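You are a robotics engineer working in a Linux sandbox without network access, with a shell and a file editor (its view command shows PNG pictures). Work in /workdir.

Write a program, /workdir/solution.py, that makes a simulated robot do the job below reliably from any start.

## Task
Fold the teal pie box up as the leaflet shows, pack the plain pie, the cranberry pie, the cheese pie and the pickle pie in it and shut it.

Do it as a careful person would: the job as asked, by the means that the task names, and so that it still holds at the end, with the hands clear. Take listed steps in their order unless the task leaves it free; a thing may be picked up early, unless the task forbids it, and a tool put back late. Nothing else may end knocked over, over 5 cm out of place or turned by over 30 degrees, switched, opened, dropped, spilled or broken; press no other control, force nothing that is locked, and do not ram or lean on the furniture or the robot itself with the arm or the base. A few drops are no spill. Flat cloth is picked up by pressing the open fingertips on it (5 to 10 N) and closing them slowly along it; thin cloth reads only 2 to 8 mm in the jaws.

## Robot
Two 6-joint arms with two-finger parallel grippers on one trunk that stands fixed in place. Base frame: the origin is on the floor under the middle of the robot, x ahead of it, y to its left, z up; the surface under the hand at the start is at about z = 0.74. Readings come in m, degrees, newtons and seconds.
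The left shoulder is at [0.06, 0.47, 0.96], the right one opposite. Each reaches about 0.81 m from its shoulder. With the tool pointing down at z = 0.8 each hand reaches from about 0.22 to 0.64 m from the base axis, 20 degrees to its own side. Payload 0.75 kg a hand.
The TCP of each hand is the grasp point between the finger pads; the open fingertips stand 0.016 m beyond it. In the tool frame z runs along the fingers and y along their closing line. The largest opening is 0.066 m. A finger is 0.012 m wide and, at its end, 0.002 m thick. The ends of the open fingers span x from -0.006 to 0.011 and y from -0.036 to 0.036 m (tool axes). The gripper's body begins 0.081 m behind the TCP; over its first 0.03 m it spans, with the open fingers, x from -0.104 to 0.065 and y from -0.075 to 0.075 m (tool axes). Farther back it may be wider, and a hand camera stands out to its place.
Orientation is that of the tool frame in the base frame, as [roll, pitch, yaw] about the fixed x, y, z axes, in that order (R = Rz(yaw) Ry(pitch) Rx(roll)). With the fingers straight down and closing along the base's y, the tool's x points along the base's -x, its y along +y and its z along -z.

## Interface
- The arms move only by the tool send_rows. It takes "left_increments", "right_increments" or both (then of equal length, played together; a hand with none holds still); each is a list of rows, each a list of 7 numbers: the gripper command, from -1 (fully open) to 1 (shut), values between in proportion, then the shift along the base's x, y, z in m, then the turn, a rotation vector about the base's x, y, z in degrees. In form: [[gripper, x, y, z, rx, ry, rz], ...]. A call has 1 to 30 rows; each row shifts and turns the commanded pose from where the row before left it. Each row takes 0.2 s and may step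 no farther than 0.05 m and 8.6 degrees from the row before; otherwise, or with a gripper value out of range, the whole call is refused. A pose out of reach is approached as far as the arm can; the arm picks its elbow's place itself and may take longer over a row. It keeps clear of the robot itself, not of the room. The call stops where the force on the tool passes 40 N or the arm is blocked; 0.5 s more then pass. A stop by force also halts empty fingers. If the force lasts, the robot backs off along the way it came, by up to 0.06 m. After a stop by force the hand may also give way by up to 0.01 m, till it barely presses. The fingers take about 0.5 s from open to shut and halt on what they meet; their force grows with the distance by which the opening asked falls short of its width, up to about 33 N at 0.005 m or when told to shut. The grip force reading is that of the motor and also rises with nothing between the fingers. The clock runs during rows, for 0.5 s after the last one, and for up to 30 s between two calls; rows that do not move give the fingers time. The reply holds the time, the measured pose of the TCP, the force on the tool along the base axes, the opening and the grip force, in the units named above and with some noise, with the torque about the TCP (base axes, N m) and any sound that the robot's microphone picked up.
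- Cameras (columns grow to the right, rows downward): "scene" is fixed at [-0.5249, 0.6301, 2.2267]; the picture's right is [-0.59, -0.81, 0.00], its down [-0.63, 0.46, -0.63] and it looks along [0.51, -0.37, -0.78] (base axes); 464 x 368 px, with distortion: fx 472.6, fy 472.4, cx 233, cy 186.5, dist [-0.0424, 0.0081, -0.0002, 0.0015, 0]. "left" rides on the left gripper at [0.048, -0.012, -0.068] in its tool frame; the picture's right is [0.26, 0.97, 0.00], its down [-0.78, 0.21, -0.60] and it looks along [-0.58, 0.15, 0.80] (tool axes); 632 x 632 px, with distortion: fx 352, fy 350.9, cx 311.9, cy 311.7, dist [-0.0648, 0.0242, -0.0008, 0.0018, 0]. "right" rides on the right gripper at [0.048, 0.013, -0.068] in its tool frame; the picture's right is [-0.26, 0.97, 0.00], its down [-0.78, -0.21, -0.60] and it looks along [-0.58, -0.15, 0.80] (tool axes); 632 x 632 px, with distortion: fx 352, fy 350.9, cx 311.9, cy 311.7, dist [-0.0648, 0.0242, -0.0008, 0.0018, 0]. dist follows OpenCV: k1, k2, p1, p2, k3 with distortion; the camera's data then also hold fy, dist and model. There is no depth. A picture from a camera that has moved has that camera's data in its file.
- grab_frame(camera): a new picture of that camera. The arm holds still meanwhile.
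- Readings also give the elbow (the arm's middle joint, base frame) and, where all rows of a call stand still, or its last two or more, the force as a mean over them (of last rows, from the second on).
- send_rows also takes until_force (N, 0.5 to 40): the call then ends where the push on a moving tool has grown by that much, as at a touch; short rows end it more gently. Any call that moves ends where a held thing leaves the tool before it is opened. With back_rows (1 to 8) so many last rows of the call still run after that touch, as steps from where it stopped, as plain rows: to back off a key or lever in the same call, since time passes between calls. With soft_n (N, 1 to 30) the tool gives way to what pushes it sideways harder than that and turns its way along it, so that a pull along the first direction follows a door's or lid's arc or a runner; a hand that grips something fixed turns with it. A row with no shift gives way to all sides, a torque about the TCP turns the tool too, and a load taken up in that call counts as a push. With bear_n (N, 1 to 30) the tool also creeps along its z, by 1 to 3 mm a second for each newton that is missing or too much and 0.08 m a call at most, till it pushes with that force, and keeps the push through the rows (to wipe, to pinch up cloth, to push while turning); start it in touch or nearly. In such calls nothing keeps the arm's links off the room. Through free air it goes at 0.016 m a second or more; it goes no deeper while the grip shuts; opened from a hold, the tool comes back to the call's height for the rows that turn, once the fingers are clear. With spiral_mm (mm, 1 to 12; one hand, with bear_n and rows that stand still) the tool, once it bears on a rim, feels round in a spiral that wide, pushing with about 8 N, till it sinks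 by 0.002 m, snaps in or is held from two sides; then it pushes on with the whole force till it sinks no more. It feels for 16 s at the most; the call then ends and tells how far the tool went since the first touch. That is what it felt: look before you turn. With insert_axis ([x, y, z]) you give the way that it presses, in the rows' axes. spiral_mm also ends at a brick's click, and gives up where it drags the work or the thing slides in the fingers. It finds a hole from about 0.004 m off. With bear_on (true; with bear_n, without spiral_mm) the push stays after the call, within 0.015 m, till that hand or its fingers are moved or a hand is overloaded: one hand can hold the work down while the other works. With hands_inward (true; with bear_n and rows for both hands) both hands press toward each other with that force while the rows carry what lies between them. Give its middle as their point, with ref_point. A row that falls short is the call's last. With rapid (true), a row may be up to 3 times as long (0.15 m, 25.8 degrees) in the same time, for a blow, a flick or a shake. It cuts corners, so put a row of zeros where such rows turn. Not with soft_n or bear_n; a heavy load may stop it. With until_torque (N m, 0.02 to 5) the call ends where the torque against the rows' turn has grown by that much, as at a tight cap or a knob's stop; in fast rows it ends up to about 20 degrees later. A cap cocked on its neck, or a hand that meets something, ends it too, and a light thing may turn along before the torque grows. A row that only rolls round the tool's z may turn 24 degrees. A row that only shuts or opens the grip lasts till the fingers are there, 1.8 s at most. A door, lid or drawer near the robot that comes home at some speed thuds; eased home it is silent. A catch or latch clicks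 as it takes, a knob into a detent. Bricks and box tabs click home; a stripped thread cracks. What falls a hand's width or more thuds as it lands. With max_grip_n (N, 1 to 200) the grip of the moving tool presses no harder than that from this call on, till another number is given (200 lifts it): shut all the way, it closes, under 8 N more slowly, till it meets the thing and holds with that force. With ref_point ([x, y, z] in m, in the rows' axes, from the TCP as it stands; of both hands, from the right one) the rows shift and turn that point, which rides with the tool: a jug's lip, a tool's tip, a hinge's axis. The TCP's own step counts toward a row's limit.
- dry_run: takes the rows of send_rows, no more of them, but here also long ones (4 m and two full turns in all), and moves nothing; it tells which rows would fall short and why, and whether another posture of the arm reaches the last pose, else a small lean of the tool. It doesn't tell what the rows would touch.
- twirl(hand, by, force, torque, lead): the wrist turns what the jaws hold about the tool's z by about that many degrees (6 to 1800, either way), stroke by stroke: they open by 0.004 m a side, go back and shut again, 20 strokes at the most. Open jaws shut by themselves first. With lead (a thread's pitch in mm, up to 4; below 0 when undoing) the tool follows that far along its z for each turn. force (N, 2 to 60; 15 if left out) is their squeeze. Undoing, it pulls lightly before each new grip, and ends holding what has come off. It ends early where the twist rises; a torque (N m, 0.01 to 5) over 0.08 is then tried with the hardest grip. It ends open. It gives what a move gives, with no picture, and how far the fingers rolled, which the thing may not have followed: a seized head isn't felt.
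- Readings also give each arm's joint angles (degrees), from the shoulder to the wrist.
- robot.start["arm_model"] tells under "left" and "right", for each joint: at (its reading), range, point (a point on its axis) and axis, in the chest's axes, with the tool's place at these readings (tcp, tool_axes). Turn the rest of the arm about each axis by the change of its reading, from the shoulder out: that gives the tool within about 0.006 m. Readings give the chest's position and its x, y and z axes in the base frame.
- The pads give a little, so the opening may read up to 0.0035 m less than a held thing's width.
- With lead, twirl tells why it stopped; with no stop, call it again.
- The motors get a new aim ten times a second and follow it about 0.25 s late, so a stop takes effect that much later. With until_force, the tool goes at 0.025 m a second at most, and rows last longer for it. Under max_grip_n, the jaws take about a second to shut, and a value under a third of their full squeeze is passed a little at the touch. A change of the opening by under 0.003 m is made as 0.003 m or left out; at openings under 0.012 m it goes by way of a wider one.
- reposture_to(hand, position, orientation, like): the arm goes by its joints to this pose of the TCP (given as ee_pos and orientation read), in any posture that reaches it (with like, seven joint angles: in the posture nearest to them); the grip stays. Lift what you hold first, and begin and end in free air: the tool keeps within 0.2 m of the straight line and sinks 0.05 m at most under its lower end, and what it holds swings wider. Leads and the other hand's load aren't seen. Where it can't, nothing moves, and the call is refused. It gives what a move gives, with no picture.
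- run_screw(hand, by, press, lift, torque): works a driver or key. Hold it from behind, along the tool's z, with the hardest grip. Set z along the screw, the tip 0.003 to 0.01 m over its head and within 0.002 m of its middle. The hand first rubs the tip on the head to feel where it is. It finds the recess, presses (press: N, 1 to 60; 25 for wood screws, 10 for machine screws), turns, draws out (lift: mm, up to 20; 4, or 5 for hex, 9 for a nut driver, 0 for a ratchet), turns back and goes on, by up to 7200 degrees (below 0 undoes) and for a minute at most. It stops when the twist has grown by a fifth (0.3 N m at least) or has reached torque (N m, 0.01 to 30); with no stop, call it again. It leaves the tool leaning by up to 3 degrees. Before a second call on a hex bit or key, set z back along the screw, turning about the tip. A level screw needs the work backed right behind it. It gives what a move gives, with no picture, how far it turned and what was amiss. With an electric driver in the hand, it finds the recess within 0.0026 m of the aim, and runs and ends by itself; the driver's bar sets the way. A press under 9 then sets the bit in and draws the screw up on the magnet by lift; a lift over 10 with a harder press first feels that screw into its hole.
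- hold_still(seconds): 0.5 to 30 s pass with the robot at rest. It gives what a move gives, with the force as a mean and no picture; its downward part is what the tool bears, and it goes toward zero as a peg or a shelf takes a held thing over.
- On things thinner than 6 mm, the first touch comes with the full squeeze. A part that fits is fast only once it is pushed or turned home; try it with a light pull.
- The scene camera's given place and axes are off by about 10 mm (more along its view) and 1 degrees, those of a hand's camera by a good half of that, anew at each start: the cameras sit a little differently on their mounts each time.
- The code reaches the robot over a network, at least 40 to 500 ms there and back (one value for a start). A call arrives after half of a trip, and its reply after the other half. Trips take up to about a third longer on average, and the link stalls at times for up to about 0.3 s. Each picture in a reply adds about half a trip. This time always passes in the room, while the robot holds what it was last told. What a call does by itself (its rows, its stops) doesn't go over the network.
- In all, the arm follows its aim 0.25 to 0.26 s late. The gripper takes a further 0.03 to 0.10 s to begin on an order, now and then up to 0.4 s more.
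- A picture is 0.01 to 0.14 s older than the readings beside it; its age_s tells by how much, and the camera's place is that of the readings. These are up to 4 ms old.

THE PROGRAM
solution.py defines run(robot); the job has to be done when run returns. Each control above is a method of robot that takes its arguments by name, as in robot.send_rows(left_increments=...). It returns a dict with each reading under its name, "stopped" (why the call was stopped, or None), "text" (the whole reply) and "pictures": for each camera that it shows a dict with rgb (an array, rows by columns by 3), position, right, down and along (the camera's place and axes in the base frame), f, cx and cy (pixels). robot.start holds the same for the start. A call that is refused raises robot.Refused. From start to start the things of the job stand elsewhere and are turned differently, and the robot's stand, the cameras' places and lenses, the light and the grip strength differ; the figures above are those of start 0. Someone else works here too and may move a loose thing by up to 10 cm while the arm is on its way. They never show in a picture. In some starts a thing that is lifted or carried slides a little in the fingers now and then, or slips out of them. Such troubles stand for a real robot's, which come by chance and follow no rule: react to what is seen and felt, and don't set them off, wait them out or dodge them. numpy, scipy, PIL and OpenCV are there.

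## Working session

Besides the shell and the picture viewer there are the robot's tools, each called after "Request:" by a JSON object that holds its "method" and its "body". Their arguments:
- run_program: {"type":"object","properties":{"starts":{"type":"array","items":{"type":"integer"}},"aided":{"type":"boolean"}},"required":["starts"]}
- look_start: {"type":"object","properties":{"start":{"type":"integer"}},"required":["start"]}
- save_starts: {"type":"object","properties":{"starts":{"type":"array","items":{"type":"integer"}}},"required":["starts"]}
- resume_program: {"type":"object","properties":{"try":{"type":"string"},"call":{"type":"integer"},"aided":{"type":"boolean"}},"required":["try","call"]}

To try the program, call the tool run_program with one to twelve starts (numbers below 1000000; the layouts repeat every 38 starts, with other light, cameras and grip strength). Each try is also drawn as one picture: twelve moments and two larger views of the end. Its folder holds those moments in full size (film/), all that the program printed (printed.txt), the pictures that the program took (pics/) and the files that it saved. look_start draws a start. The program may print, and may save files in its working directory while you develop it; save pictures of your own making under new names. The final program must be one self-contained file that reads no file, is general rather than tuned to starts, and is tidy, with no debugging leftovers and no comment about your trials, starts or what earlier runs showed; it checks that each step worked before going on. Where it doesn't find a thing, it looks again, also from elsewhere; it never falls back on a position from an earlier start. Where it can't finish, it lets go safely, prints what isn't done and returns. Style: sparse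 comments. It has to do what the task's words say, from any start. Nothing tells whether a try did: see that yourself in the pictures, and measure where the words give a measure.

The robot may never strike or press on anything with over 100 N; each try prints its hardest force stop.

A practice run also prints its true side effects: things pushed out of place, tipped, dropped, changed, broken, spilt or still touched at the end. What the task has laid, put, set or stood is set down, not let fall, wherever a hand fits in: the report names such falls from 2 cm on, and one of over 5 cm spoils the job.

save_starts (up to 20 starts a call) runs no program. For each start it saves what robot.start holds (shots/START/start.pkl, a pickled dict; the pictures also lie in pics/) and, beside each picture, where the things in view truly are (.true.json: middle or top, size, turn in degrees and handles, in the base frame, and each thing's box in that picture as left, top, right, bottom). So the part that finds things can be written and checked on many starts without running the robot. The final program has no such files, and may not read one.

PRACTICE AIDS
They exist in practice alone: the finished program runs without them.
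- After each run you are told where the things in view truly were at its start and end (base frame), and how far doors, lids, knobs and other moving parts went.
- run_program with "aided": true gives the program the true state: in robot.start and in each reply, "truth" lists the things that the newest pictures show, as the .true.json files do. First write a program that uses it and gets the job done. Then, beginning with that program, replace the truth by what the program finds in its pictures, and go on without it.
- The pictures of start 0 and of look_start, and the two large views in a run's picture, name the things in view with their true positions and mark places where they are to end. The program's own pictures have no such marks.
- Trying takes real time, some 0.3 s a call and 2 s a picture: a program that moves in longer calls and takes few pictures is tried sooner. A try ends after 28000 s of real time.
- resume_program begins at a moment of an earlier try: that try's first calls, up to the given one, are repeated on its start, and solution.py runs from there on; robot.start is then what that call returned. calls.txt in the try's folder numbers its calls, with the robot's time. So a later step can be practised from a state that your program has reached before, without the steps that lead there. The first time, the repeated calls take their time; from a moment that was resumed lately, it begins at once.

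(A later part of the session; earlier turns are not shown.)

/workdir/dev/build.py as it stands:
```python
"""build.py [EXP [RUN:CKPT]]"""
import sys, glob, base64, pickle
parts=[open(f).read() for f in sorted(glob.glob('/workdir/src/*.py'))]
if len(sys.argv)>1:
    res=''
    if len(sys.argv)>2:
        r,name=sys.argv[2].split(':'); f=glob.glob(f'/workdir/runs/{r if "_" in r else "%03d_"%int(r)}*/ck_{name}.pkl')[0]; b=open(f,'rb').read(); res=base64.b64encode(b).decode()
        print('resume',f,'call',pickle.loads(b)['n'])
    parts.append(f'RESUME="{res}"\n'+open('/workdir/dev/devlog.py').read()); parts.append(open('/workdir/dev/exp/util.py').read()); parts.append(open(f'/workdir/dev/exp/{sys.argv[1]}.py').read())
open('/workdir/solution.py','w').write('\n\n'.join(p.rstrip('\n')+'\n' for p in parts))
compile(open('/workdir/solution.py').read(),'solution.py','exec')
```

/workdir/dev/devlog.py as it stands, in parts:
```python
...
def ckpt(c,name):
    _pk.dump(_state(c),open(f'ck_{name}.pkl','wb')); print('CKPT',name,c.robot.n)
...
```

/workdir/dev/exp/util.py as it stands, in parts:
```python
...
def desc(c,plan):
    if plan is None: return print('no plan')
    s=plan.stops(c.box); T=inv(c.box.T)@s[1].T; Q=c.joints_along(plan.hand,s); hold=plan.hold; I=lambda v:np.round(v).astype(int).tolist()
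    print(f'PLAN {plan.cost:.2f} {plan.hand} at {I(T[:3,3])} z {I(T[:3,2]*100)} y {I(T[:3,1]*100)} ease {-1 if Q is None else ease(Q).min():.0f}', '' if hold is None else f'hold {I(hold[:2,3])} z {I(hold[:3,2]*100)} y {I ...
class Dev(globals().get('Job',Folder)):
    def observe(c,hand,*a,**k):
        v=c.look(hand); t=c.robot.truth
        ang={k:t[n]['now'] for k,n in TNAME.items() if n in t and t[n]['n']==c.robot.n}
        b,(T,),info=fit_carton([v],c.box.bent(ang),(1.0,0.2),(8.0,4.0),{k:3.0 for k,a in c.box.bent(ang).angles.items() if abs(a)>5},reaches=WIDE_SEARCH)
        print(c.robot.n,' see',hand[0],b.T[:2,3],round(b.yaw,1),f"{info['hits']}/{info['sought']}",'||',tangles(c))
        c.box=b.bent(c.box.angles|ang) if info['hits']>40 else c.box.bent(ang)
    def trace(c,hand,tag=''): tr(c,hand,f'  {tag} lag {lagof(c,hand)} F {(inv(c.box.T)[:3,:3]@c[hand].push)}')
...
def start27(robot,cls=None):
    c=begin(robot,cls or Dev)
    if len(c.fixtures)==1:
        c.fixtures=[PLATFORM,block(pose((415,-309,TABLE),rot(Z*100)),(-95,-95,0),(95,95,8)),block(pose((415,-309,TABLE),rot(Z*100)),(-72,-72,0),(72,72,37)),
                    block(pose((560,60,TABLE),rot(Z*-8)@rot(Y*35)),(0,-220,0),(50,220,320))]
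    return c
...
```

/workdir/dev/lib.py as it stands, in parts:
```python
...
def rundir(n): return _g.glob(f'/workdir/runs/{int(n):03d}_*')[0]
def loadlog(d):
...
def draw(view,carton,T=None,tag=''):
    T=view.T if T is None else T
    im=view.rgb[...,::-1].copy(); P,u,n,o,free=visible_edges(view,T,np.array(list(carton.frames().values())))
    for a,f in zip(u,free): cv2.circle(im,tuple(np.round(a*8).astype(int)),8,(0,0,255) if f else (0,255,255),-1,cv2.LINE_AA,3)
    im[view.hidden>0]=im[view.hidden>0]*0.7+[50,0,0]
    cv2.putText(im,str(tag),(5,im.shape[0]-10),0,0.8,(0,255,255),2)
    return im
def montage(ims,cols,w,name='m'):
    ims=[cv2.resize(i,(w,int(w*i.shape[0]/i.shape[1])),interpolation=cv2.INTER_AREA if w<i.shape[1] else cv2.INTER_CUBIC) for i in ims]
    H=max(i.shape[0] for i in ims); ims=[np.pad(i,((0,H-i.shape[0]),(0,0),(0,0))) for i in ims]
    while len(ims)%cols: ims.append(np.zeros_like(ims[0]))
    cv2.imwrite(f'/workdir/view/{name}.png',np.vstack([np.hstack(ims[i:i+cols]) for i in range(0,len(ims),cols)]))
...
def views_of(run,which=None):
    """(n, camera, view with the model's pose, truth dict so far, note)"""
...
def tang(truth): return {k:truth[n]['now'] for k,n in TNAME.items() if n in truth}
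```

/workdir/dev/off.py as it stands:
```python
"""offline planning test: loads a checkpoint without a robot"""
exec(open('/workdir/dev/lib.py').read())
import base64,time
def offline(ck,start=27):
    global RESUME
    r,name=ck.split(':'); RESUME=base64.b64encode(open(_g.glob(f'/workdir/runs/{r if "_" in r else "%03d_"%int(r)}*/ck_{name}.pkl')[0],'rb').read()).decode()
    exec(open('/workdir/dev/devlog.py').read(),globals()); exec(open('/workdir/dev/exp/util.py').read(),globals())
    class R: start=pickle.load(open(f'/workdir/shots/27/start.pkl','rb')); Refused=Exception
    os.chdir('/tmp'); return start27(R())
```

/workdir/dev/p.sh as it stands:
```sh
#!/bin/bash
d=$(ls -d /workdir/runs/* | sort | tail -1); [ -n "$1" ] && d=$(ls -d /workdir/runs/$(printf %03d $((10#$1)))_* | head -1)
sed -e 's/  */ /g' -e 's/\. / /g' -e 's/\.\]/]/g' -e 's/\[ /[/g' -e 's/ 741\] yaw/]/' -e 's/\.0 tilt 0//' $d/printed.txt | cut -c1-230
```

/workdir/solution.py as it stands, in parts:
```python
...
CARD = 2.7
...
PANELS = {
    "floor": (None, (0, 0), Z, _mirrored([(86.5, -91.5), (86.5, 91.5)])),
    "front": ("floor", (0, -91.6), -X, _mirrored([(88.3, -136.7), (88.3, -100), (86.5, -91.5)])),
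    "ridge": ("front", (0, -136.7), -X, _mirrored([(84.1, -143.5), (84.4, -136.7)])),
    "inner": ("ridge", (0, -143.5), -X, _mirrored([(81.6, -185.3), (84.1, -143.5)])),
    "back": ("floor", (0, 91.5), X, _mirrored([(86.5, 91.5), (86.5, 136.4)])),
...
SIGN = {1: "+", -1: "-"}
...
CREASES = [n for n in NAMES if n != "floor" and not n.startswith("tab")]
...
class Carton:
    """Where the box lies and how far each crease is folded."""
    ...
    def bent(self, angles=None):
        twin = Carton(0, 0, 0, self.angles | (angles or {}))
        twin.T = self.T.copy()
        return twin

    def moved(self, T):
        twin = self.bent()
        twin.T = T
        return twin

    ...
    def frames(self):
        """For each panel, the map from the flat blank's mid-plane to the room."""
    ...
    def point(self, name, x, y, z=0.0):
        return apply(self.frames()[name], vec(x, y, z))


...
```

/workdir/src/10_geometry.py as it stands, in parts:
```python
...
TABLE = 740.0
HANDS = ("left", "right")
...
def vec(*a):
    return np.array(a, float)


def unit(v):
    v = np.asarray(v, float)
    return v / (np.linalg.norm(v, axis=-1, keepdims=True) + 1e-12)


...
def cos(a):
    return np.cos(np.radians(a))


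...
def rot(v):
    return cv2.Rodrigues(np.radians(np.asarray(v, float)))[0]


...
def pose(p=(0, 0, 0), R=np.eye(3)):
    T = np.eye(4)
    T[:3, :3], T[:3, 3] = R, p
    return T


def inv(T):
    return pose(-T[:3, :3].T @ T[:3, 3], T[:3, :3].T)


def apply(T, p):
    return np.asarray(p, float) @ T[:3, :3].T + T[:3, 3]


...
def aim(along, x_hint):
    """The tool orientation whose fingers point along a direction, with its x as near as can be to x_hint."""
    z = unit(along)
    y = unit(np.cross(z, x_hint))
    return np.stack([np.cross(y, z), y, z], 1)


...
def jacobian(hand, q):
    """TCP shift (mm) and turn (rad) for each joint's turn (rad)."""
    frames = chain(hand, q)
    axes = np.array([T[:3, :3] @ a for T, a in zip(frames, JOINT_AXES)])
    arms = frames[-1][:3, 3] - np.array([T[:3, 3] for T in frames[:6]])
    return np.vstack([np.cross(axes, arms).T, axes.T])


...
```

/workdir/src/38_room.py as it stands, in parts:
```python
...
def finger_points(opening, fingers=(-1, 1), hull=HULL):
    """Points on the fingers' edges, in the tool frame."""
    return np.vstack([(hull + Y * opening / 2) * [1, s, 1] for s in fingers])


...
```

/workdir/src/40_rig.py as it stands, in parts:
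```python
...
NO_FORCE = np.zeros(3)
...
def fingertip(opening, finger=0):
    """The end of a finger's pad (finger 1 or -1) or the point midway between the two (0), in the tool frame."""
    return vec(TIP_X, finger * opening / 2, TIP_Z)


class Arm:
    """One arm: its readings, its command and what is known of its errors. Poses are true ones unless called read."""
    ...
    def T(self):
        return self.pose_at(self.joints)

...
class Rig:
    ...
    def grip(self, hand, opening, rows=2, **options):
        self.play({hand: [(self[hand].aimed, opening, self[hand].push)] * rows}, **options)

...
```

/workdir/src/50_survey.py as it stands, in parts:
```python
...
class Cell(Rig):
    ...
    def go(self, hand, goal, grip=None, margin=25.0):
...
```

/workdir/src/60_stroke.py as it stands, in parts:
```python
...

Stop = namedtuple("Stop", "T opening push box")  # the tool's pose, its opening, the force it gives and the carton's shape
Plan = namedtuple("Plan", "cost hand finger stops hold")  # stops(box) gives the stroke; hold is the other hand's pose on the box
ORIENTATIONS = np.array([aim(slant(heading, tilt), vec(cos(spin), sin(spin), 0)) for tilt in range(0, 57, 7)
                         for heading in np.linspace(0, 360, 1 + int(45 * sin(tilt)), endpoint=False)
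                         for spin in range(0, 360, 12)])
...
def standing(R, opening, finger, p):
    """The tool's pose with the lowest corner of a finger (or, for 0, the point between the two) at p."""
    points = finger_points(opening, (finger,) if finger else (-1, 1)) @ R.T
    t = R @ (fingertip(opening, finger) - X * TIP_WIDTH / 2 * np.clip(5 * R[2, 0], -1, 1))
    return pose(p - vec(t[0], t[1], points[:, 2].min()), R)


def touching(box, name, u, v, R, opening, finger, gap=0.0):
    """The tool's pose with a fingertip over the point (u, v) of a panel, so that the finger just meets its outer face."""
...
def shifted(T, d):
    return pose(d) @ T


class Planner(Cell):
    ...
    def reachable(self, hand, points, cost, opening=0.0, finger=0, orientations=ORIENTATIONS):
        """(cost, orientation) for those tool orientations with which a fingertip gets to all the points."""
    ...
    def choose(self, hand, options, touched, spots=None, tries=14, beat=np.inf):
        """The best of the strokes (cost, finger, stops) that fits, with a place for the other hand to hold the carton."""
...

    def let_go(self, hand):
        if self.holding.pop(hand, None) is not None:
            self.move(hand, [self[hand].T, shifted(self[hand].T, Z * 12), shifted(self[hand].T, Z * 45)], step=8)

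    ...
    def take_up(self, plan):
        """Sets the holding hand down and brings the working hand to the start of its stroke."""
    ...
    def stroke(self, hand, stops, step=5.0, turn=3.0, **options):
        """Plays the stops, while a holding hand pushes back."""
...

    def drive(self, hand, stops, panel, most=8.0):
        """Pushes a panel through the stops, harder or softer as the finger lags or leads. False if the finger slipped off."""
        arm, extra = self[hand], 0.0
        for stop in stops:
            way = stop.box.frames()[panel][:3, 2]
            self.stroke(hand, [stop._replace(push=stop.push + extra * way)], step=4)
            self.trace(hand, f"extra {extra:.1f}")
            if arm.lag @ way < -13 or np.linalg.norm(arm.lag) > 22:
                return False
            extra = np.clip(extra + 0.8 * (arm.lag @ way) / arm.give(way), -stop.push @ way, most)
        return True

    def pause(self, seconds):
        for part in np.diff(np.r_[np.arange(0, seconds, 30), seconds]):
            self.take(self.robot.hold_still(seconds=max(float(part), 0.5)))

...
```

```bash
cd /workdir && cat > dev/an10.py <<'E'
exec(open('/workdir/dev/lib.py').read())
L=loadlog(rundir(sys.argv[1])); h=sys.argv[2]; a,b=int(sys.argv[3]),int(sys.argv[4])
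np.set_printoptions(precision=1)
for e in L:
    if not a<=e['n']<=b or e['name']!='send_rows': continue
    r=e['reply']; nt=e['note']; A=Arm(h,r); A.errors=nt[h]['errors']
    J=jacobian(h,A.joints); W=np.r_[A.force,np.array(r[h+'_moment'])*1000]
    print(e['n'],'aim-q',nt[h]['aimed']-A.joints,'cmd-q',nt[h]['command']-A.joints,'F',A.force,'tau',J.T@W/1000)
print(A.joints)
E
python3 dev/an10.py 34 right 194 209
```

```text
194 aim-q [-0.2  0.4 -0.3 -0.1 -0.2  0.6] cmd-q [-0.3  0.3 -1.   0.1 -0.3  0.4] F [ -5.9 -14.4  10.9] tau [ 0.2 -3.   2.4 -0.   2.4 -0.2]
195 aim-q [ 0.1  0.3 -0.2 -0.4  0.2  0.2] cmd-q [-2.   0.1 -1.1 -0.8  0.2 -0.1] F [-7.7 -6.9  5.6] tau [ 2.5 -1.2  1.7  0.6  1.5  0.1]
197 aim-q [ 0.   0.2 -0.1 -0.   0.2  0.3] cmd-q [-3.7 -2.4 -1.5 -1.  -0.2  0. ] F [-8.4  0.7 -2.5] tau [4.6 2.3 2.  1.1 0.9 0.1]
199 aim-q [-0.1 -0.1  0.1  0.2  0.   0.1] cmd-q [-5.8 -2.6 -1.3 -1.6 -0.5 -0.3] F [-13.6   0.5  -3.1] tau [7.2 2.7 2.7 1.7 1.  0.1]
201 aim-q [-0.4 -0.2 -0.5  0.3  0.8 -0.5] cmd-q [-5.3 -2.6 -1.8 -1.   0.4 -0.8] F [-12.1   1.9  -5.4] tau [6.9 3.6 2.7 1.5 0.8 0. ]
203 aim-q [-0.9 -0.2 -0.6  0.1  0.4 -0.3] cmd-q [-5.2 -2.7 -2.  -1.  -0.1 -0.6] F [-13.   -4.2  -4.7] tau [5.9 4.4 4.7 1.4 2.  0. ]
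205 aim-q [-1.5 -0.1 -1.1 -0.   0.6 -0.1] cmd-q [-6.5 -1.9 -2.7 -1.3 -0.  -0.4] F [-18.3  -8.6  -1.2] tau [ 7.8  3.6  5.8  1.8  3.1 -0. ]
207 aim-q [ 1.6  0.2  0.3  0.4  1.  -0.5] cmd-q [-4.9 -0.7 -1.3 -1.4  0.2 -0.9] F [-11.8  -0.4  -2.1] tau [6.  2.2 2.6 1.5 1.2 0.1]
209 aim-q [ 0.2  0.2 -0.4 -0.6  0.9  0.1] cmd-q [ 0.  -2.  -1.5 -0.3  0.9  0.1] F [ 0.3  0.2 -3.7] tau [-0.1  2.1  1.1  0.1  0.1  0.1]
[ 62.1  42.   71.9  -0.6  43.7 -33.3]
```

```bash
cd /workdir
python3 - <<'E'
p='src/60_stroke.py'; s=open(p).read()
a=s.index("    def drive("); b=s.index("    def pause(")
s=s[:a]+'''    def drive(self, hand, stops, step=4.0):
        """Pushes through the stops, aiming farther or less far as the finger lags or leads. False if it slipped off."""
        arm, extra = self[hand], 0.0
        for stop in stops:
            self.stroke(hand, [stop._replace(T=shifted(stop.T, extra * stop.way))], step=step)
            lag = arm.lag - extra * stop.way
            self.trace(hand, f"extra {extra:.1f} along {lag @ stop.way:.1f}")
            if lag @ stop.way < -22 or np.linalg.norm(lag) > 26:
                return False
            give = arm.give(stop.way)
            extra = np.clip(extra + 0.7 * lag @ stop.way, -give * max(stop.push @ stop.way, 0), min(7 * give + 4, 24))
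        return True

'''+s[b:]
s=s.replace('''Stop = namedtuple("Stop", "T opening push box")  # the tool's pose, its opening, the force it gives and the carton's shape''',
'''# The tool's pose, its opening, the force it gives, the carton's shape and the way in which the pushed panel goes.
Stop = namedtuple("Stop", "T opening push box way", defaults=[Z])''')
s=s.replace('''    def let_go(self''','''    def best_of(self, groups):
        """The best plan over groups of (hand, options, touched, spots); None if there is none."""
        best = None
        for group in sorted((g for g in groups if g[1]), key=lambda g: min(o[0] for o in g[1])):
            best = self.choose(*group, beat=best.cost if best else np.inf) or best
        return best

    def let_go(self''')
open(p,'w').write(s)
E
cat > src/70_fold.py <<'E'
# ---------------------------------------------------------------- folding

HOOK_OPENING = 44.0
CREASE_LENGTH = {name: 40.0 if "ear" in name else 160.0 if name[:4] in ("wing", "flap") else 176.0 for name in CREASES}

# A free edge by which a crease is folded: its panel, the way to the crease, places along it with the spots for the
# holding hand, and how far the creases in between give under the load.
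Edge = namedtuple("Edge", "crease panel inward places flex")


def rest_after(peak):
    return max(0.6 * (peak - 15), 0)


def side_edge(s):
    return Edge("side" + SIGN[s], "side" + SIGN[s], -s * X, [
        (vec(s * 131.85, y), [(abs(dx - 25) / 60 + (abs(v - y) / 60) ** 2, vec(-s * dx, v))
                              for dx in (10, 40) for v in range(-75, 76, 25) if abs(v - y) <= 80]) for y in (-60, 0, 60)], {})


def ear_edge(s, ear):
    end = -1 if ear == "fear" else 1
    return Edge("side" + SIGN[s], ear + SIGN[s], -s * X, [
        (vec(s * 130, end * 112), [(abs(dx - 25) / 60 + (110 - y) / 40, vec(-s * dx, end * y))
                                   for dx in (0, 25, 45) for y in (110, 90, 70)])], {ear + SIGN[s]: 28})


def floor_spots(*ys):
    return [(abs(x) / 80 + k / 10, vec(x, y)) for k, y in enumerate(ys) for x in (-25, 0, 25)]


def front_edge(flex):
    return Edge("front", "inner", Y, [(vec(0, -185.3), floor_spots(30, 0, 55))], {"ridge": flex, "inner": flex})


def flap_edge(flex):
    return Edge("back", "flap", -Y, [(vec(x, 346.2), floor_spots(0, 30, -30)) for x in (-25, 25)], {"lid": flex, "flap": flex / 4})


def loaded(box, edge, angle, load=1.0):
    """The carton with an edge's crease at an angle and the creases in between bent by a share of the full load."""
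    return box.bent({edge.crease: angle} | {c: box.angles[c] + k * min(load, 1) for c, k in edge.flex.items()})


def pad_cost(box, inward, finger, lean_wanted):
    """How well each tool orientation turns a finger's pad to an edge, leaning back from it like a spatula."""
    pad = -finger * ORIENTATIONS[:, :, 1]
    lean = np.degrees(np.arcsin(pad[:, 2]))
    askew = np.degrees(np.arccos(np.clip(unit(pad[:, :2]) @ box.way(*inward)[:2], -1, 1)))
    roll = np.degrees(np.arcsin(np.abs(ORIENTATIONS[:, 2, 0])))
    cost = ((lean - lean_wanted) / 16) ** 2 + (askew / 22) ** 2 + (roll / 45) ** 2
    return np.where((lean > 7) & (lean < lean_wanted + 14) & (askew < 26), cost, np.inf)


def crease_force(box, crease, p, bend=60.0):
    """The force at p that holds a crease bent so far beyond its rest."""
    F = box.frames()[crease]
    way = np.cross(F[:3, :3] @ PANELS[crease][2], p - apply(F, vec(*PANELS[crease][1], 0)))
    return way / (way @ way) * CREASE_LENGTH[crease] * np.clip(bend / 36, 0, 1.15)


def nip_stops(box, edge, place, R, finger, top, preload):
    """A fingertip presses on the cut edge of a flat panel and takes it up by friction."""
    inward, start = box.way(*edge.inward), box.angles[edge.crease]
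    p = box.point(edge.panel, *place, -CARD / 2)

    def stop(p, push=NO_FORCE, shape=box, way=Z):
        return Stop(standing(R, HOOK_OPENING, finger, p), HOOK_OPENING, push, shape, way)

    down = -Z * (p[2] < TABLE + 2.5)
    stops = [stop(p - inward * 11 + Z * 32), stop(p - inward * 7), stop(p - inward * 7, 3 * down), stop(p, inward + 2 * down),
             stop(p, inward * preload + 2 * down)]
    for angle in np.linspace(start, top, 6)[1:]:
        shape = loaded(box, edge, angle, (angle - start) / 20)
        p = shape.point(edge.panel, *place, -CARD / 2)
        lift = crease_force(shape, edge.crease, p, 2.4 * (angle - start))
        chord = unit(np.cross(box.way(*PANELS[edge.crease][2]), lift))
        stops.append(stop(p, chord * preload + lift, shape, unit(lift)))
    after = box.bent({c: max(rest_after(shape.angles[c]), box.angles[c]) for c in CREASES})
    return stops + [stop(p, NO_FORCE, shape), stop(p - inward * 20 + Z * 12, NO_FORCE, after)]


def hooked(box, edge, place, R, finger, gap=0.0, depth=13.0):
    """The tool's pose with a finger reaching round a panel's free edge to its outer face."""
    F = box.frames()[edge.panel][:3, :3]
    pad = -finger * R[:, 1]
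    share = pad @ F[:, 2] if pad @ F @ edge.inward > 0 else 1.0
    for d in np.arange(depth, -1, -0.7):
        T = touching(box, edge.panel, *(place + edge.inward[:2] * d * share), R, HOOK_OPENING, finger)
        if apply(T, finger_points(HOOK_OPENING))[:, 2].min() > TABLE - 0.3:
            break
    return shifted(T, -box.way(*edge.inward) * gap)


def hook_stops(box, edge, place, R, finger, peak, depth=13.0):
    """A finger gets behind a panel that stands ajar and folds it to the peak angle. The last four stops let it go."""
    start, pad = box.angles[edge.crease], -finger * R[:, 1]
    up = unit(np.cross(pad, box.way(*PANELS[edge.crease][2])))
    up *= np.sign(up[2])
    first, gap = hooked(box, edge, place, R, finger, 7, depth), box.point(edge.panel, *place)[2] - TABLE - 2.5
    down = -3 * Z * (gap < depth)
    stops = [Stop(shifted(first, up * (depth + 20)), HOOK_OPENING, NO_FORCE, box), Stop(first, HOOK_OPENING, down, box)]
    for angle in np.r_[start, start + 5, np.linspace(start + 12, peak, int((peak - start) / 14) + 1)]:
        shape = loaded(box, edge, angle, (angle - start) / 12)
        F = shape.frames()[edge.panel][:3, :3]
        along = F @ edge.inward
        T = hooked(shape, edge, place, R, finger, depth=np.interp(-pad @ along, [-0.55, 0], [min(gap, depth), depth]))
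        force = crease_force(shape, edge.crease, apply(T, fingertip(HOOK_OPENING, finger)), (angle - start + 3) * (1 + (start < 25)))
        slope = np.clip(1.2 * (pad @ along) / (pad @ unit(force)), 0, 2.0)
        push = force + along * (np.linalg.norm(force) + 0.5) * slope + down * (angle == start)
        stops.append(Stop(T, HOOK_OPENING, push, shape, unit(force)))
    rest = rest_after(peak)
    for angle, load in (((2 * peak + rest) / 3, 0.5), ((peak + 2 * rest) / 3, 0.2), (rest, 0)):
        shape = loaded(box, edge, angle, load)
        T = hooked(shape, edge, place, R, finger, 6 * (angle == rest), depth)
        stops.append(Stop(T, HOOK_OPENING, load * crease_force(shape, edge.crease, apply(T, fingertip(HOOK_OPENING, finger))), shape))
    return stops + [Stop(shifted(stops[-1].T, up * (depth + 25)), HOOK_OPENING, NO_FORCE, shape)]


def pinch_stops(box, edge, place, lean, flip, least, peak, depth=24.0):
    """Both fingers take a panel by its faces and turn it about its crease, which they keep on the table."""
    along = rot(Z * lean) @ edge.inward
    grasp = pose(vec(*place, 0) + edge.inward * depth, np.stack([np.cross(flip * Z, along), flip * Z, along], 1)) @ pose(-fingertip(0))

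    def stop(angle, opening, push=NO_FORCE, back=0.0):
        shape, F = box.bent({edge.crease: angle}), box.bent({edge.crease: max(angle, least)}).frames()[edge.panel]
        slip = apply((shape.frames()[edge.panel] - F) @ grasp, fingertip(0))
        return Stop(shifted(F @ grasp, slip - back * F[:3, :3] @ edge.inward), opening, push, shape)

    start, rest = box.angles[edge.crease], rest_after(peak) + 4
    return [stop(start, 30, back=depth + 18), stop(start, 30), stop(start, 0)] + \
        [stop(a, 0, -Z * 4) for a in np.linspace(max(start, least), peak, 7)] + \
        [stop(a, 0, -Z * 3) for a in np.linspace(peak, rest, 4)[1:]] + [stop(rest, 26), stop(rest, 26, back=depth + 18)]


def ear_spot(ear, reach=32.0, height=22.0):
    return (1 if ear[-1] == "+" else -1) * (86.5 + height), (1 if ear[0] == "b" else -1) * (88.3 + reach)


def ear_stops(box, ear, R, peak):
    """The shut fingers sweep an ear round its upright crease."""
    start, rest = box.angles[ear], rest_after(peak)
    up = box.frames()[ear][:3, 0] * np.sign(ear_spot(ear)[0])

    def stop(angle, load, gap=0.0, lift=0.0):
        shape = box.bent({ear: angle})
        push = load * crease_force(shape, ear, shape.point(ear, *ear_spot(ear)))
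        return Stop(shifted(touching(shape, ear, *ear_spot(ear), R, 0, 0, gap), up * lift), 0, push, shape)

    return [stop(start, 0, 9, 42), stop(start, 0, 9)] + [stop(a, a > start) for a in np.linspace(start, peak, 9)] + \
        [stop((2 * peak + rest) / 3, 0.5), stop((peak + 2 * rest) / 3, 0), stop(rest, 0, 5), stop(rest, 0, 5, 42)]


def roll_stops(box, u, roll, finger, lean):
    """One finger rolls the inner wall over the front wall; the other backs the front wall up, and the two squeeze."""
    start, rolled = box.angles["front"], box.angles["ridge"] + box.angles["inner"]

    def stop(front, total, load=1.0, gap=0.0, lift=0.0):
        ridge = np.interp(total, [0, 130, 180], [0, 80, 90])
        shape = box.bent({"front": front, "ridge": ridge, "inner": total - ridge})
        tilt = np.interp(total, [100, 165], [lean, 0])
        R = box.T[:3, :3] @ rot(X * tilt) @ rot(Y * roll) @ aim(-Z, -finger * X)
        reach = np.interp(total, [40, 100, 180], [20, 25, 29])
        T = touching(shape, "inner", u, -143.5 - reach, R, 0, finger, gap)
        room = inv(shape.frames()["front"])
        tip = apply(room @ T, fingertip(0))[2]
        opening = np.clip((tip + CARD / 2 + 1) / cos(tilt), 42 * (total < 90), 60)
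        T = shifted(T, Z * lift) @ pose(-Y * finger * opening / 2)
        force = load * crease_force(shape, "front" if front < 90 else "inner", apply(T, fingertip(opening, finger)))
        if total > 100:
            force = force * [0, 0, 1]
        return Stop(T, opening, force, shape, shape.frames()["inner"][:3, 2])

    stops = [stop(start, rolled, 0, 8, 42), stop(start, rolled, 0, 8)] + \
        [stop(a, rolled + 13 * (a - start) / (90 - start), (a - start) / (90 - start)) for a in np.linspace(start, 89.9, 4)] + \
        [stop(90, total) for total in np.linspace(rolled + 28, 180, 9)]
    return stops + [stops[-1]._replace(T=stops[-1].T @ pose(-Z * k), opening=24, push=NO_FORCE) for k in (0, 50)]


class Folder(Planner):
    def plan_edge(self, edges, stops, angles, lean, **how):
        """The best plan, over edges, places, hands and fingers, for a stroke on a free edge."""
        groups, turn = [], self.box.T[:3, :3].T
        for edge in edges:
            for place, spots in edge.places:
                points = [loaded(self.box, edge, a, a != angles[0]).point(edge.panel, *place) for a in angles]
                for hand in HANDS:
                    options = [(cost, finger, lambda box, R=turn @ R, finger=finger, place=place, edge=edge:
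                                stops(box, edge, place, box.T[:3, :3] @ R, finger, **how))
                               for finger in (1, -1) for cost, R in self.reachable(
                                   hand, points, pad_cost(self.box, edge.inward, finger, lean), HOOK_OPENING, finger)]
                    groups.append((hand, options, [edge.panel, edge.crease], spots))
        return self.best_of(groups)

    def plan_nip(self, edges, top, preload):
        return self.plan_edge(edges, nip_stops, (0, top), 14, top=top, preload=preload)

    def plan_hook(self, edge, peak, depth=13.0):
        start = self.box.angles[edge.crease]
        return self.plan_edge([edge], hook_stops, (start, (start + peak) / 2, peak), 25, peak=peak, depth=depth)

    def plan_pinch(self, edge, peak):
        options = [((lean / 60) ** 2 + abs(place[1]) / 150 + max(least - self.box.angles[edge.crease], 0) / 30, 0,
                    lambda box, how=(place, lean, flip, least): pinch_stops(box, edge, *how, peak))
                   for place, _ in edge.places for lean in range(-45, 46, 15) for flip in (1, -1) for least in (0, 60, 72)]
        return self.best_of([(hand, options, [edge.panel], None, 30) for hand in HANDS])

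    def plan_ear(self, ear, peak):
        turn, end = self.box.T[:3, :3].T, np.sign(ear_spot(ear)[1])
        points = [self.box.bent({ear: a}).point(ear, *ear_spot(ear)) for a in (0, 70, peak)]
        tilt = np.degrees(np.arccos(np.abs(ORIENTATIONS[:, :, 2] @ self.box.frames()[ear][:3, 0])))
        cost = np.where(tilt < 42, (tilt / 30) ** 2, np.inf)
        spots = floor_spots(-end * 20, -end * 50) + (floor_spots(90) if end < 0 else [])
        return self.best_of([(hand, [(k, 0, lambda box, R=turn @ R: ear_stops(box, ear, box.T[:3, :3] @ R, peak))
                                     for k, R in self.reachable(hand, points, cost)], [ear], spots) for hand in HANDS])

    def plan_roll(self):
        options = [((roll / 30) ** 2 + abs(u) / 30 + abs(lean - 22) / 20, finger, lambda box, how=(u, roll, finger, lean): roll_stops(box, *how))
                   for u in (0, -20, 20) for roll in range(-40, 41, 10) for finger in (1, -1) for lean in (22, 12)]
        return self.best_of([(hand, options, ["front", "ridge", "inner"], floor_spots(50, 25, 75)) for hand in HANDS])

    def begin(self, plan):
        """Gets ready for a stroke, looks where the carton is and returns the stops."""
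        self.take_up(plan)
        self.observe(plan.hand)
        return plan.stops(self.box)

    def bail_out(self, hand):
        arm = self[hand]
        self.stroke(hand, [Stop(shifted(arm.T, Z * k), arm.grip, NO_FORCE, None) for k in (10, 40)])

    def nip(self, plan):
        stops = self.begin(plan)
        for part in (stops[1:3], stops[3:4], stops[4:5]):
            self.stroke(plan.hand, part, step=3.5)
        if self.drive(plan.hand, stops[5:-2], step=3):
            self.stroke(plan.hand, stops[-2:])
            self.box = stops[-1].box
        else:
            self.bail_out(plan.hand)
        self.observe(plan.hand)

    def hook(self, plan, seconds):
        stops = self.begin(plan)
        self.stroke(plan.hand, stops[1:2])
        if self.drive(plan.hand, stops[2:-4] + stops[-5:-4]):
            self.pause(seconds)
            self.stroke(plan.hand, stops[-4:], step=7)
            self.box = stops[-1].box
        else:
            self.bail_out(plan.hand)
        self.observe(plan.hand)

    def pinch(self, plan, seconds):
        stops = self.begin(plan)
        self.stroke(plan.hand, stops[:2])
        self.grip(plan.hand, 0, 3)
        self.stroke(plan.hand, stops[3:-5])
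        self.trace(plan.hand)
        self.pause(seconds)
        self.stroke(plan.hand, stops[-5:-2], step=7, turn=5)
        self.grip(plan.hand, 26, 3)
        self.stroke(plan.hand, stops[-1:])
        self.box = stops[-1].box
        self.observe(plan.hand)

    def sweep(self, plan, seconds):
        stops = self.begin(plan)
        self.stroke(plan.hand, stops[:-4])
        self.trace(plan.hand)
        self.pause(seconds)
        self.stroke(plan.hand, stops[-4:], step=7)
        self.box = stops[-1].box
        self.observe(plan.hand)

    def roll(self, plan):
        stops = self.begin(plan)
        self.stroke(plan.hand, stops[:2])
        self.drive(plan.hand, stops[2:-7])
        for stop in stops[-7:-2]:
            self.stroke(plan.hand, [stop], step=3)
            self.trace(plan.hand, f"open {self[plan.hand].opening:.0f}/{stop.opening:.0f}")
        self.grip(plan.hand, 0, 4)
        self.trace(plan.hand, f"open {self[plan.hand].opening:.0f}")
        self.stroke(plan.hand, stops[-2:-1])
        self.grip(plan.hand, 24, 2)
        self.stroke(plan.hand, stops[-1:])
        self.box = stops[-1].box
        self.observe(plan.hand)
E
cat > /tmp/t1.py <<'E'
exec(open('/workdir/dev/off.py').read())
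c=offline('34:pinch')
def T(f):
    t=time.time(); p=f(); desc(c,p); print('   t',round(time.time()-t,1)); return p
T(lambda:c.plan_ear('fear-',140)); c.box=c.box.bent({'fear-':75})
T(lambda:c.plan_ear('fear+',140)); c.box=c.box.bent({'fear+':75})
T(lambda:c.plan_nip([front_edge(26)],24,8)); c.box=c.box.bent({'front':5,'ridge':7,'inner':7})
T(lambda:c.plan_hook(front_edge(7),90)); c.box=c.box.bent({'front':48})
p=T(lambda:c.plan_roll())
for s in p.stops(c.box):
    B=inv(c.box.T)@s.T; print(round(s.box.angles['front']),round(s.box.angles['ridge']+s.box.angles['inner']),apply(B,fingertip(s.opening,p.finger))+[0,91.6,0],apply(B,fingertip(s.opening,-p.finger))+[0,91.6,0],round(s.opening),s.push)
E
python3 /tmp/t1.py
```

```text
PLAN 0.57 right at [-112, -123, 34] z [24, 1, -97] y [-2, 100, 0] ease 26 hold [-3, 90] z [0, 0, -100] y [2, -100]
   t 2.6
PLAN 1.47 right at [122, -127, 29] z [10, 22, -97] y [99, -8, 8] ease 12 hold [-3, 90] z [0, 0, -100] y [2, -100]
   t 1.3
PLAN 0.67 right at [2, -175, 23] z [-4, 24, -97] y [-2, 97, 24] ease 27 hold [0, 32] z [0, -21, -98] y [-100, -2]
   t 0.8
PLAN 0.60 right at [4, -172, 31] z [-8, 46, -88] y [-2, 88, 47] ease 23 hold [0, 32] z [0, -21, -98] y [-100, -2]
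   t 0.4
PLAN 0.39 right at [3, -182, 54] z [0, 37, -93] y [0, 93, 37] ease 16 hold [1, 55] z [-10, -40, -91] y [-97, 24]
   t 1.3
48 14 [ -0.  -64.6  88.9] [  -0.  -103.5   73.1] 42 [0. 0. 0.]
48 14 [ -0.  -64.6  46.9] [  -0.  -103.5   31.1] 42 [0. 0. 0.]
48 14 [ -0.  -57.5  50.6] [ -0.  -96.5  34.9] 42 [0. 0. 0.]
62 18 [ -0.  -34.3  66.1] [ -0.  -73.2  50.3] 42 [0.  0.8 0.4]
76 23 [ -0.  -11.5  72.2] [ -0.  -50.5  56.5] 42 [0.  1.9 0.3]
90 27 [ 0.   8.2 72.2] [  0.  -30.8  56.5] 42 [ 0.1  2.8 -0.3]
90 42 [-0.  14.6 69.2] [ -0.  -24.3  53.5] 42 [ 0.2  8.2 -5.7]
90 59 [-0.  21.7 64.5] [ -0.  -17.2  48.7] 42 [ 0.1  5.4 -7.6]
90 76 [ 0.  27.1 57.8] [  0.  -11.9  42. ] 42 [ 0.1  2.5 -8.4]
90 94 [ 0.  30.3 49.8] [ 0.  -2.3 36.7] 35 [-0.  -0.1 -8.3]
90 111 [ 0.  30.7 41.1] [ 0.  -2.3 30.2] 35 [-0.  -0.  -7.5]
90 128 [ 0.  28.3 32.5] [ 0.  -2.3 25.7] 31 [-0.  -0.  -6.2]
90 146 [ 0.  23.3 25.6] [ 0.  -2.3 22.6] 26 [-0.  -0.  -4.5]
90 163 [ 0.  16.4 20.4] [ 0.  -2.3 20.1] 19 [-0.  -0.  -2.5]
90 180 [ 0.   8.2 17.5] [ 0.  -2.3 17.5] 11 [-0.  -0.  -0.3]
90 180 [ 0.  14.9 17.5] [ 0.  -9.1 17.5] 24 [0. 0. 0.]
90 180 [ 0.  14.9 67.4] [ 0.  -9.1 67.4] 24 [0. 0. 0.]
```

```bash
cd /workdir && cat > dev/exp/e2.py <<'E'
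def run(robot):
    c=start27(robot)
    for ear in ('fear-','fear+'):
        c.sweep(c.plan_ear(ear,140),3)
        if c.box.angles[ear]<55: return
    ckpt(c,'ears')
    c.nip(c.plan_nip([front_edge(26)],24,8)); ckpt(c,'nip')
    if c.box.point('inner',0,-185.3)[2]<TABLE+7: return
    c.hook(c.plan_hook(front_edge(7),90),3); ckpt(c,'hook')
    if c.box.angles['front']<30: return
    c.roll(c.plan_roll()); ckpt(c,'roll'); print(c.heard)
E
python3 dev/build.py e2 34:pinch
```

```text
resume /workdir/runs/034_start27/ck_pinch.pkl call 227
```

Request:
{"method": "resume_program", "body": {"try": "034_start27", "call": 227, "aided": true}}

```text
start 27: the program ran to its end; ended at 766 s after 104 calls; force stops 0; side effects: pie box is still touched; pie box inner is still touched; picture: runs/035_start27/film.png
truly, at the start (base frame, m): teal pie box middle [0.365, 0.06, 0.741], turned -12.0 degrees; plain pie middle [0.466, -0.345, 0.76], turned 100.0 degrees; teal pie box inside top [0.366, 0.062, 0.743], turned -12.0 degrees; cranberry pie middle [0.45, -0.258, 0.76], turned 140.0 degrees; cheese pie middle [0.379, -0.36, 0.76], turned -180.0 degrees; pickle pie middle [0.363, -0.274, 0.76], turned -140.0 degrees; teal pie box left front ear middle [0.235, -0.032, 0.741], turned to -0.0 degrees (shut 90.0, open 0.0); teal pie box left side middle [0.258, 0.082, 0.741], turned to 0.0 degrees (shut 90.0, open 0.0); teal pie box front wall middle [0.342, -0.052, 0.741], turned to -0.0 degrees (shut 90.0, open 0.0); teal pie box wall top middle [0.337, -0.077, 0.741], turned to 0.0 degrees (shut 90.0, open 0.0); teal pie box inner wall middle [0.332, -0.102, 0.741], turned to 0.0 degrees (shut 90.0, open 0.0); pie tray middle [0.415, -0.309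, 0.744], turned 100.0 degrees; teal pie box right front ear middle [0.449, -0.076, 0.741], turned to -0.0 degrees (shut 90.0, open 0.0); teal pie box left back ear middle [0.281, 0.194, 0.741], turned to 0.0 degrees (shut 90.0, open 0.0); teal pie box right side middle [0.472, 0.039, 0.741], turned to 0.0 degrees (shut 90.0, open 0.0); teal pie box back wall middle [0.388, 0.172, 0.741], turned to -0.0 degrees (shut 90.0, open 0.0)
truly, at the end (base frame, m): teal pie box middle [0.403, 0.055, 0.741], turned -1.0 degrees; plain pie middle [0.466, -0.345, 0.76], turned 100.0 degrees; teal pie box inside top [0.403, 0.057, 0.743], turned -1.0 degrees; cranberry pie middle [0.45, -0.258, 0.76], turned 140.0 degrees; cheese pie middle [0.379, -0.36, 0.76], turned -180.0 degrees; pickle pie middle [0.363, -0.274, 0.76], turned -140.0 degrees; teal pie box inner wall middle [0.401, -0.024, 0.803], turned to 4.1 degrees (shut 90.0, open 0.0); teal pie box wall top middle [0.4, -0.044, 0.788], turned to 61.5 degrees (shut 90.0, open 0.0); teal pie box front wall middle [0.4, -0.042, 0.764], turned to 76.9 degrees (shut 90.0, open 0.0); teal pie box back wall middle [0.405, 0.169, 0.741], turned to 0.0 degrees (shut 90.0, open 0.0); teal pie box left front ear middle [0.338, -0.033, 0.769], turned to 87.5 degrees (shut 90.0, open 0.0); teal pie box right front ear middle [0.465, -0.035, 0.77], turned to 88.7 degrees (shut 90.0, open 0.0); teal pie box left side middle [0.312, 0.057, 0.764], turned to 80.2 degrees (shut 90.0, open 0.0); teal pie box left back ear middle [0.314, 0.171, 0.763], turned to -1.2 degrees (shut 90.0, open 0.0); teal pie box right side middle [0.495, 0.053, 0.763], turned to 75.8 degrees (shut 90.0, open 0.0); teal pie box right back ear middle [0.497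, 0.167, 0.763], turned to -0.2 degrees (shut 90.0, open 0.0)
truly, parts that move: teal pie box left front ear turns from 90 (shut) to 0 (open) degrees: -0 at the start, -0.2 to 154 on the way, 87.5 at the end; teal pie box left side turns from 90 (shut) to 0 (open) degrees: 0 at the start, 0 to 134.6 on the way, 80.2 at the end; teal pie box front wall turns from 90 (shut) to 0 (open) degrees: -0 at the start, -2.3 to 96.6 on the way, 76.9 at the end; teal pie box wall top turns from 90 (shut) to 0 (open) degrees: 0 at the start, 0 to 80.5 on the way, 61.5 at the end; teal pie box inner wall turns from 90 (shut) to 0 (open) degrees: 0 at the start, -1.3 to 14.2 on the way, 4.1 at the end; teal pie box right front ear turns from 90 (shut) to 0 (open) degrees: -0 at the start, -0.3 to 142.2 on the way, 88.7 at the end; teal pie box left back ear turns from 90 (shut) to 0 (open) degrees: 0 at the start, -1.3 to 0 on the way, -1.2 at the end; teal pie box right side turns from 90 (shut) to 0 (open) degrees: 0 at the start, 0 to 84.8 on the way, 75.8 at the end
e r [399.8  55.7] -1.3 101/127 || [403.  54. 741.] -2 side-=77 side+=70 fear-=88 fear+=81 bear-=-1 front=47 ridge=22 inner=2
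301   extra 0.0 along -0.7 lag [ 0.5 -0.6 -0.3] F [0. 0. 0.] || [402.  54. 741.] -2 side-=77 side+=70 fear-=88 fear+=81 bear-=-1 front=47 ridge=22 inner=2
303   extra -0.0 along -1.5 lag [-0.  -1.5 -1. ] F [-0.   0.9  0.4] || [402.  54. 741.] -2 side-=77 side+=70 fear-=88 fear+=81 bear-=-1 front=63 ridge=22 inner=2
305   extra -1.0 along -0.6 lag [ 0.4 -2.  -0.9] F [0.  1.9 0.2] || [402.  54. 741.] -2 side-=77 side+=70 fear-=88 fear+=85 bear-=-1 front=78 ridge=23 inner=2
307   extra -1.5 along 0.5 lag [ 0.3 -2.1 -1.3] F [ 0.   2.8 -0.5] || [402.  54. 741.] -2 side-=77 side+=70 fear-=96 fear+=99 bear-=-1 front=92 ridge=26 inner=2
309   extra -1.1 along -1.3 lag [ 3.4 -3.4  0.3] F [ 0.   6.8 -6.8] || [402.  54. 741.] -1 side-=77 side+=70 fear-=108 fear+=107 bear-=-1 front=94 ridge=37 inner=6
311   extra -2.0 along 0.6 lag [ 3.7 -2.4  0.5] F [-0.   4.  -8.1] || [402.  54. 741.] -1 side-=76 side+=72 fear-=114 fear+=113 bear-=-1 front=95 ridge=45 inner=9
313   extra -1.6 along 2.0 lag [ 3.5 -2.  -0.7] F [ 0.   1.5 -8.4] || [402.  54. 741.] -1 side-=76 side+=76 fear-=122 fear+=124 bear-=-1 front=96 ridge=55 inner=11
315   extra -0.1 along 8.6 lag [ 3.4 -0.7 -8.5] F [-0.  -0.9 -8. ] || [402.  54. 741.] -1 side-=77 side+=77 fear-=124 fear+=125 bear-=-1 front=97 ridge=58 inner=12
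317   open 34/34 lag [  3.   -1.5 -15.6] F [ 0.   0.  -7.2] || [402.  55. 741.] -1 side-=78 side+=77 fear-=126 fear+=126 bear-=-1 front=96 ridge=60 inner=12
319   open 29/30 lag [  2.7  -5.7 -22.8] F [ 0.   0.  -5.9] || [403.  55. 741.] -1 side-=78 side+=78 fear-=127 fear+=127 bear-=-1 front=96 ridge=62 inner=12
321   open 24/25 lag [  2.7 -10.3 -28.6] F [ 0.   0.  -4.2] || [403.  55. 741.] -1 side-=79 side+=79 fear-=128 fear+=128 bear-=-1 front=96 ridge=63 inner=12
323   open 18/18 lag [  2.5 -16.3 -33.2] F [ 0.   0.  -2.3] || [403.  55. 741.] -1 side-=79 side+=79 fear-=129 fear+=129 bear-=-1 front=96 ridge=64 inner=12
325   open 11/11 lag [  2.6 -22.6 -35. ] F [ 0.   0.  -0.3] || [403.  55. 741.] -1 side-=80 side+=80 fear-=129 fear+=129 bear-=-1 front=95 ridge=67 inner=12
327   open 0 lag [  2.6 -22.6 -34.5] F [ 0.   0.  -0.3] || [403.  55. 741.] -1 side-=82 side+=82 fear-=123 fear+=123 bear-=-1 front=86 ridge=77 inner=10
331  see r [401.1  56.2] -0.8 69/75 || [403.  55. 741.] -1 side-=80 side+=76 fear-=88 fear+=89 bear-=-1 front=77 ridge=62 inner=4
CKPT roll 331
```

```bash
cd /workdir && dev/p.sh 35 | head -48 | cut -c1-200; python3 - <<'E'
exec(open('/workdir/dev/lib.py').read())
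ims=[draw(v,Carton(0,0,0).moved(note['box'][0]).bent(tang(t)),tag=n) for n,h,v,t,note in views_of(35,[309,313,317,331])]
montage(ims,2,600)
E
```

```text
PLAN 0.57 right at [-112, -123, 34] z [24, 1, -97] y [-2, 100, 0] ease 26 hold [-3, 90] z [0, 0, -100] y [2, -100]
231 see r [402.8 55.7] -1.3 95/101 || [402 54 741] -2 side-=76 side+=74 fear-=7 bear-=-1 inner=1
234 lag [4.6 -2.8 -2.1] F [-1.1 0.9 -0.3] || [402 54 741] -2 side-=87 side+=74 fear-=154 bear-=-1 inner=1
237 see r [402.3 56 ] -1.3 139/149 || [402 54 741] -2 side-=77 side+=74 fear-=88 bear-=-1 inner=1
PLAN 1.27 right at [122, -127, 29] z [10, 22, -97] y [99, -8, 8] ease 12 hold [-3, 90] z [0, 0, -100] y [2, -100]
239 see r [402 57.2] -1.2 49/57 || [402 54 741] -2 side-=77 side+=74 bear-=-1 inner=1
242 lag [-1.3 0.1 -1 ] F [1.1 0.9 -0.3] || [402 54 741] -2 side-=77 side+=70 fear-=88 fear+=141 bear-=-1 inner=1
245 see r [401.1 54.7] -1.0 79/101 || [402 54 741] -2 side-=77 side+=70 fear+=81 bear-=-1 inner=1
CKPT ears 245
PLAN 0.67 right at [3, -175, 22] z [-4, 24, -97] y [-2, 97, 24] ease 27 hold [0, 32] z [0, -21, -98] y [-100, -2]
252 see r [399.9 54.3] -1.0 57/65 || [403 54 741] -2 side-=77 side+=70 fear-=88 fear+=81 bear-=-1 inner=1
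257 extra 0.0 along 2.5 lag [1.5 -0.9 2.7] F [0 8 -0.9] || [403 54 741] -2 side-=77 side+=70 fear-=88 fear+=81 bear-=-1 front=5 ridge=5 inner=5
259 extra 1.7 along -1.6 lag [1.2 -1.6 0.7] F [-0 7.9 -1.8] || [403 54 741] -2 side-=77 side+=70 fear-=88 fear+=81 bear-=-1 front=10 ridge=14 inner=13
261 extra 0.6 along -6.9 lag [1.5 -7.5 -2.7] F [0 7.8 -2.7] || [403 54 741] -2 side-=77 side+=70 fear-=88 fear+=81 bear-=-1 front=11 ridge=37 inner=14
263 extra -3.7 along -2.1 lag [1.5 -7.3 -1.3] F [0 7.5 -3.7] || [403 54 741] -2 side-=77 side+=70 fear-=88 fear+=81 bear-=-1 front=14 ridge=47 inner=14
265 extra -5.2 along -9.0 lag [17.4 -18.8 -0.1] F [-0 7.1 -4.5] || [403 54 741] -2 side-=77 side+=70 fear-=88 fear+=81 bear-=-1 ridge=20 inner=-1
267 see r [400.2 54.3] -1.1 63/83 || [403 54 741] -2 side-=77 side+=70 fear-=88 fear+=81 bear-=-1 ridge=20 inner=-1
CKPT nip 267
PLAN 0.38 right at [4, -172, 28] z [-8, 46, -88] y [-2, 88, 47] ease 23 hold [0, 32] z [0, -21, -98] y [-100, -2]
269 see r [399.9 54.3] -1.1 59/77 || [402 54 741] -2 side-=77 side+=70 fear-=88 fear+=81 bear-=-1 ridge=20 inner=-1
272 extra 0.0 along 0.3 lag [1.3 -2.8 0.4] F [0 1.4 -0.1] || [402 54 741] -2 side-=77 side+=70 fear-=88 fear+=81 bear-=-1 ridge=20 inner=-0
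274 extra 0.2 along -0.5 lag [1.5 -3.4 0.3] F [0 1.5 0.2] || [402 54 741] -2 side-=77 side+=70 fear-=88 fear+=81 bear-=-1 front=5 ridge=24 inner=2
276 extra -0.1 along -0.6 lag [1.9 -3.2 0.5] F [0 1.5 0.9] || [402 54 741] -2 side-=77 side+=70 fear-=88 fear+=81 bear-=-1 front=11 ridge=30 inner=4
278 extra -0.6 along -0.5 lag [2.1 -3 0.9] F [0 1.7 1.8] || [402 54 741] -2 side-=77 side+=70 fear-=88 fear+=81 bear-=-1 front=20 ridge=36 inner=6
280 extra -0.9 along -0.2 lag [2.1 -2.3 1 ] F [0 2 1.6] || [402 54 741] -2 side-=77 side+=70 fear-=88 fear+=81 bear-=-1 front=33 ridge=36 inner=6
282 extra -1.1 along -1.4 lag [2 -2.7 -0.2] F [-0 2.3 1.1] || [402 54 741] -2 side-=77 side+=70 fear-=88 fear+=81 bear-=-1 front=46 ridge=36 inner=6
284 extra -2.1 along -1.3 lag [1.9 -3.3 -0.7] F [-0 2.5 0.6] || [402 54 741] -2 side-=77 side+=70 fear-=88 fear+=81 bear-=-1 front=59 ridge=36 inner=6
286 extra -3.0 along -0.2 lag [2.2 -3.2 -1.3] F [-0 2.6 0 ] || [402 54 741] -2 side-=77 side+=70 fear-=88 fear+=82 bear-=-1 front=71 ridge=36 inner=6
288 extra -3.1 along 0.3 lag [2 -3.1 -1.4] F [-0 2.5 -0.6] || [402 54 741] -2 side-=77 side+=70 fear-=88 fear+=91 bear-=-1 front=84 ridge=35 inner=6
290 extra -2.9 along -0.6 lag [2.1 -3.9 -1.2] F [-0 2.5 -0.6] || [402 54 741] -2 side-=77 side+=70 fear-=88 fear+=92 bear-=-1 front=85 ridge=35 inner=6
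293 see r [400.2 55.6] -1.1 124/148 || [402 54 741] -2 side-=77 side+=70 fear-=88 fear+=81 bear-=-1 front=47 ridge=22 inner=2
CKPT hook 293
PLAN 0.40 right at [3, -177, 59] z [0, 37, -93] y [0, 93, 37] ease 16 hold [1, 55] z [-10, -39, -91] y [-97, 24]
298 see r [399.8 55.7] -1.3 101/127 || [403 54 741] -2 side-=77 side+=70 fear-=88 fear+=81 bear-=-1 front=47 ridge=22 inner=2
301 extra 0.0 along -0.7 lag [0.5 -0.6 -0.3] F [0 0 0] || [402 54 741] -2 side-=77 side+=70 fear-=88 fear+=81 bear-=-1 front=47 ridge=22 inner=2
303 extra -0.0 along -1.5 lag [-0 -1.5 -1 ] F [-0 0.9 0.4] || [402 54 741] -2 side-=77 side+=70 fear-=88 fear+=81 bear-=-1 front=63 ridge=22 inner=2
305 extra -1.0 along -0.6 lag [0.4 -2 -0.9] F [0 1.9 0.2] || [402 54 741] -2 side-=77 side+=70 fear-=88 fear+=85 bear-=-1 front=78 ridge=23 inner=2
307 extra -1.5 along 0.5 lag [0.3 -2.1 -1.3] F [0 2.8 -0.5] || [402 54 741] -2 side-=77 side+=70 fear-=96 fear+=99 bear-=-1 front=92 ridge=26 inner=2
309 extra -1.1 along -1.3 lag [3.4 -3.4 0.3] F [0 6.8 -6.8] || [402 54 741] -1 side-=77 side+=70 fear-=108 fear+=107 bear-=-1 front=94 ridge=37 inner=6
311 extra -2.0 along 0.6 lag [3.7 -2.4 0.5] F [-0 4 -8.1] || [402 54 741] -1 side-=76 side+=72 fear-=114 fear+=113 bear-=-1 front=95 ridge=45 inner=9
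313 extra -1.6 along 2.0 lag [3.5 -2 -0.7] F [0 1.5 -8.4] || [402 54 741] -1 side-=76 side+=76 fear-=122 fear+=124 bear-=-1 front=96 ridge=55 inner=11
315 extra -0.1 along 8.6 lag [3.4 -0.7 -8.5] F [-0 -0.9 -8 ] || [402 54 741] -1 side-=77 side+=77 fear-=124 fear+=125 bear-=-1 front=97 ridge=58 inner=12
317 open 34/34 lag [3 -1.5 -15.6] F [0 0 -7.2] || [402 55 741] -1 side-=78 side+=77 fear-=126 fear+=126 bear-=-1 front=96 ridge=60 inner=12
319 open 29/30 lag [2.7 -5.7 -22.8] F [0 0 -5.9] || [403 55 741] -1 side-=78 side+=78 fear-=127 fear+=127 bear-=-1 front=96 ridge=62 inner=12
321 open 24/25 lag [2.7 -10.3 -28.6] F [0 0 -4.2] || [403 55 741] -1 side-=79 side+=79 fear-=128 fear+=128 bear-=-1 front=96 ridge=63 inner=12
323 open 18/18 lag [2.5 -16.3 -33.2] F [0 0 -2.3] || [403 55 741] -1 side-=79 side+=79 fear-=129 fear+=129 bear-=-1 front=96 ridge=64 inner=12
325 open 11/11 lag [2.6 -22.6 -35 ] F [0 0 -0.3] || [403 55 741] -1 side-=80 side+=80 fear-=129 fear+=129 bear-=-1 front=95 ridge=67 inner=12
327 open 0 lag [2.6 -22.6 -34.5] F [0 0 -0.3] || [403 55 741] -1 side-=82 side+=82 fear-=123 fear+=123 bear-=-1 front=86 ridge=77 inner=10
```

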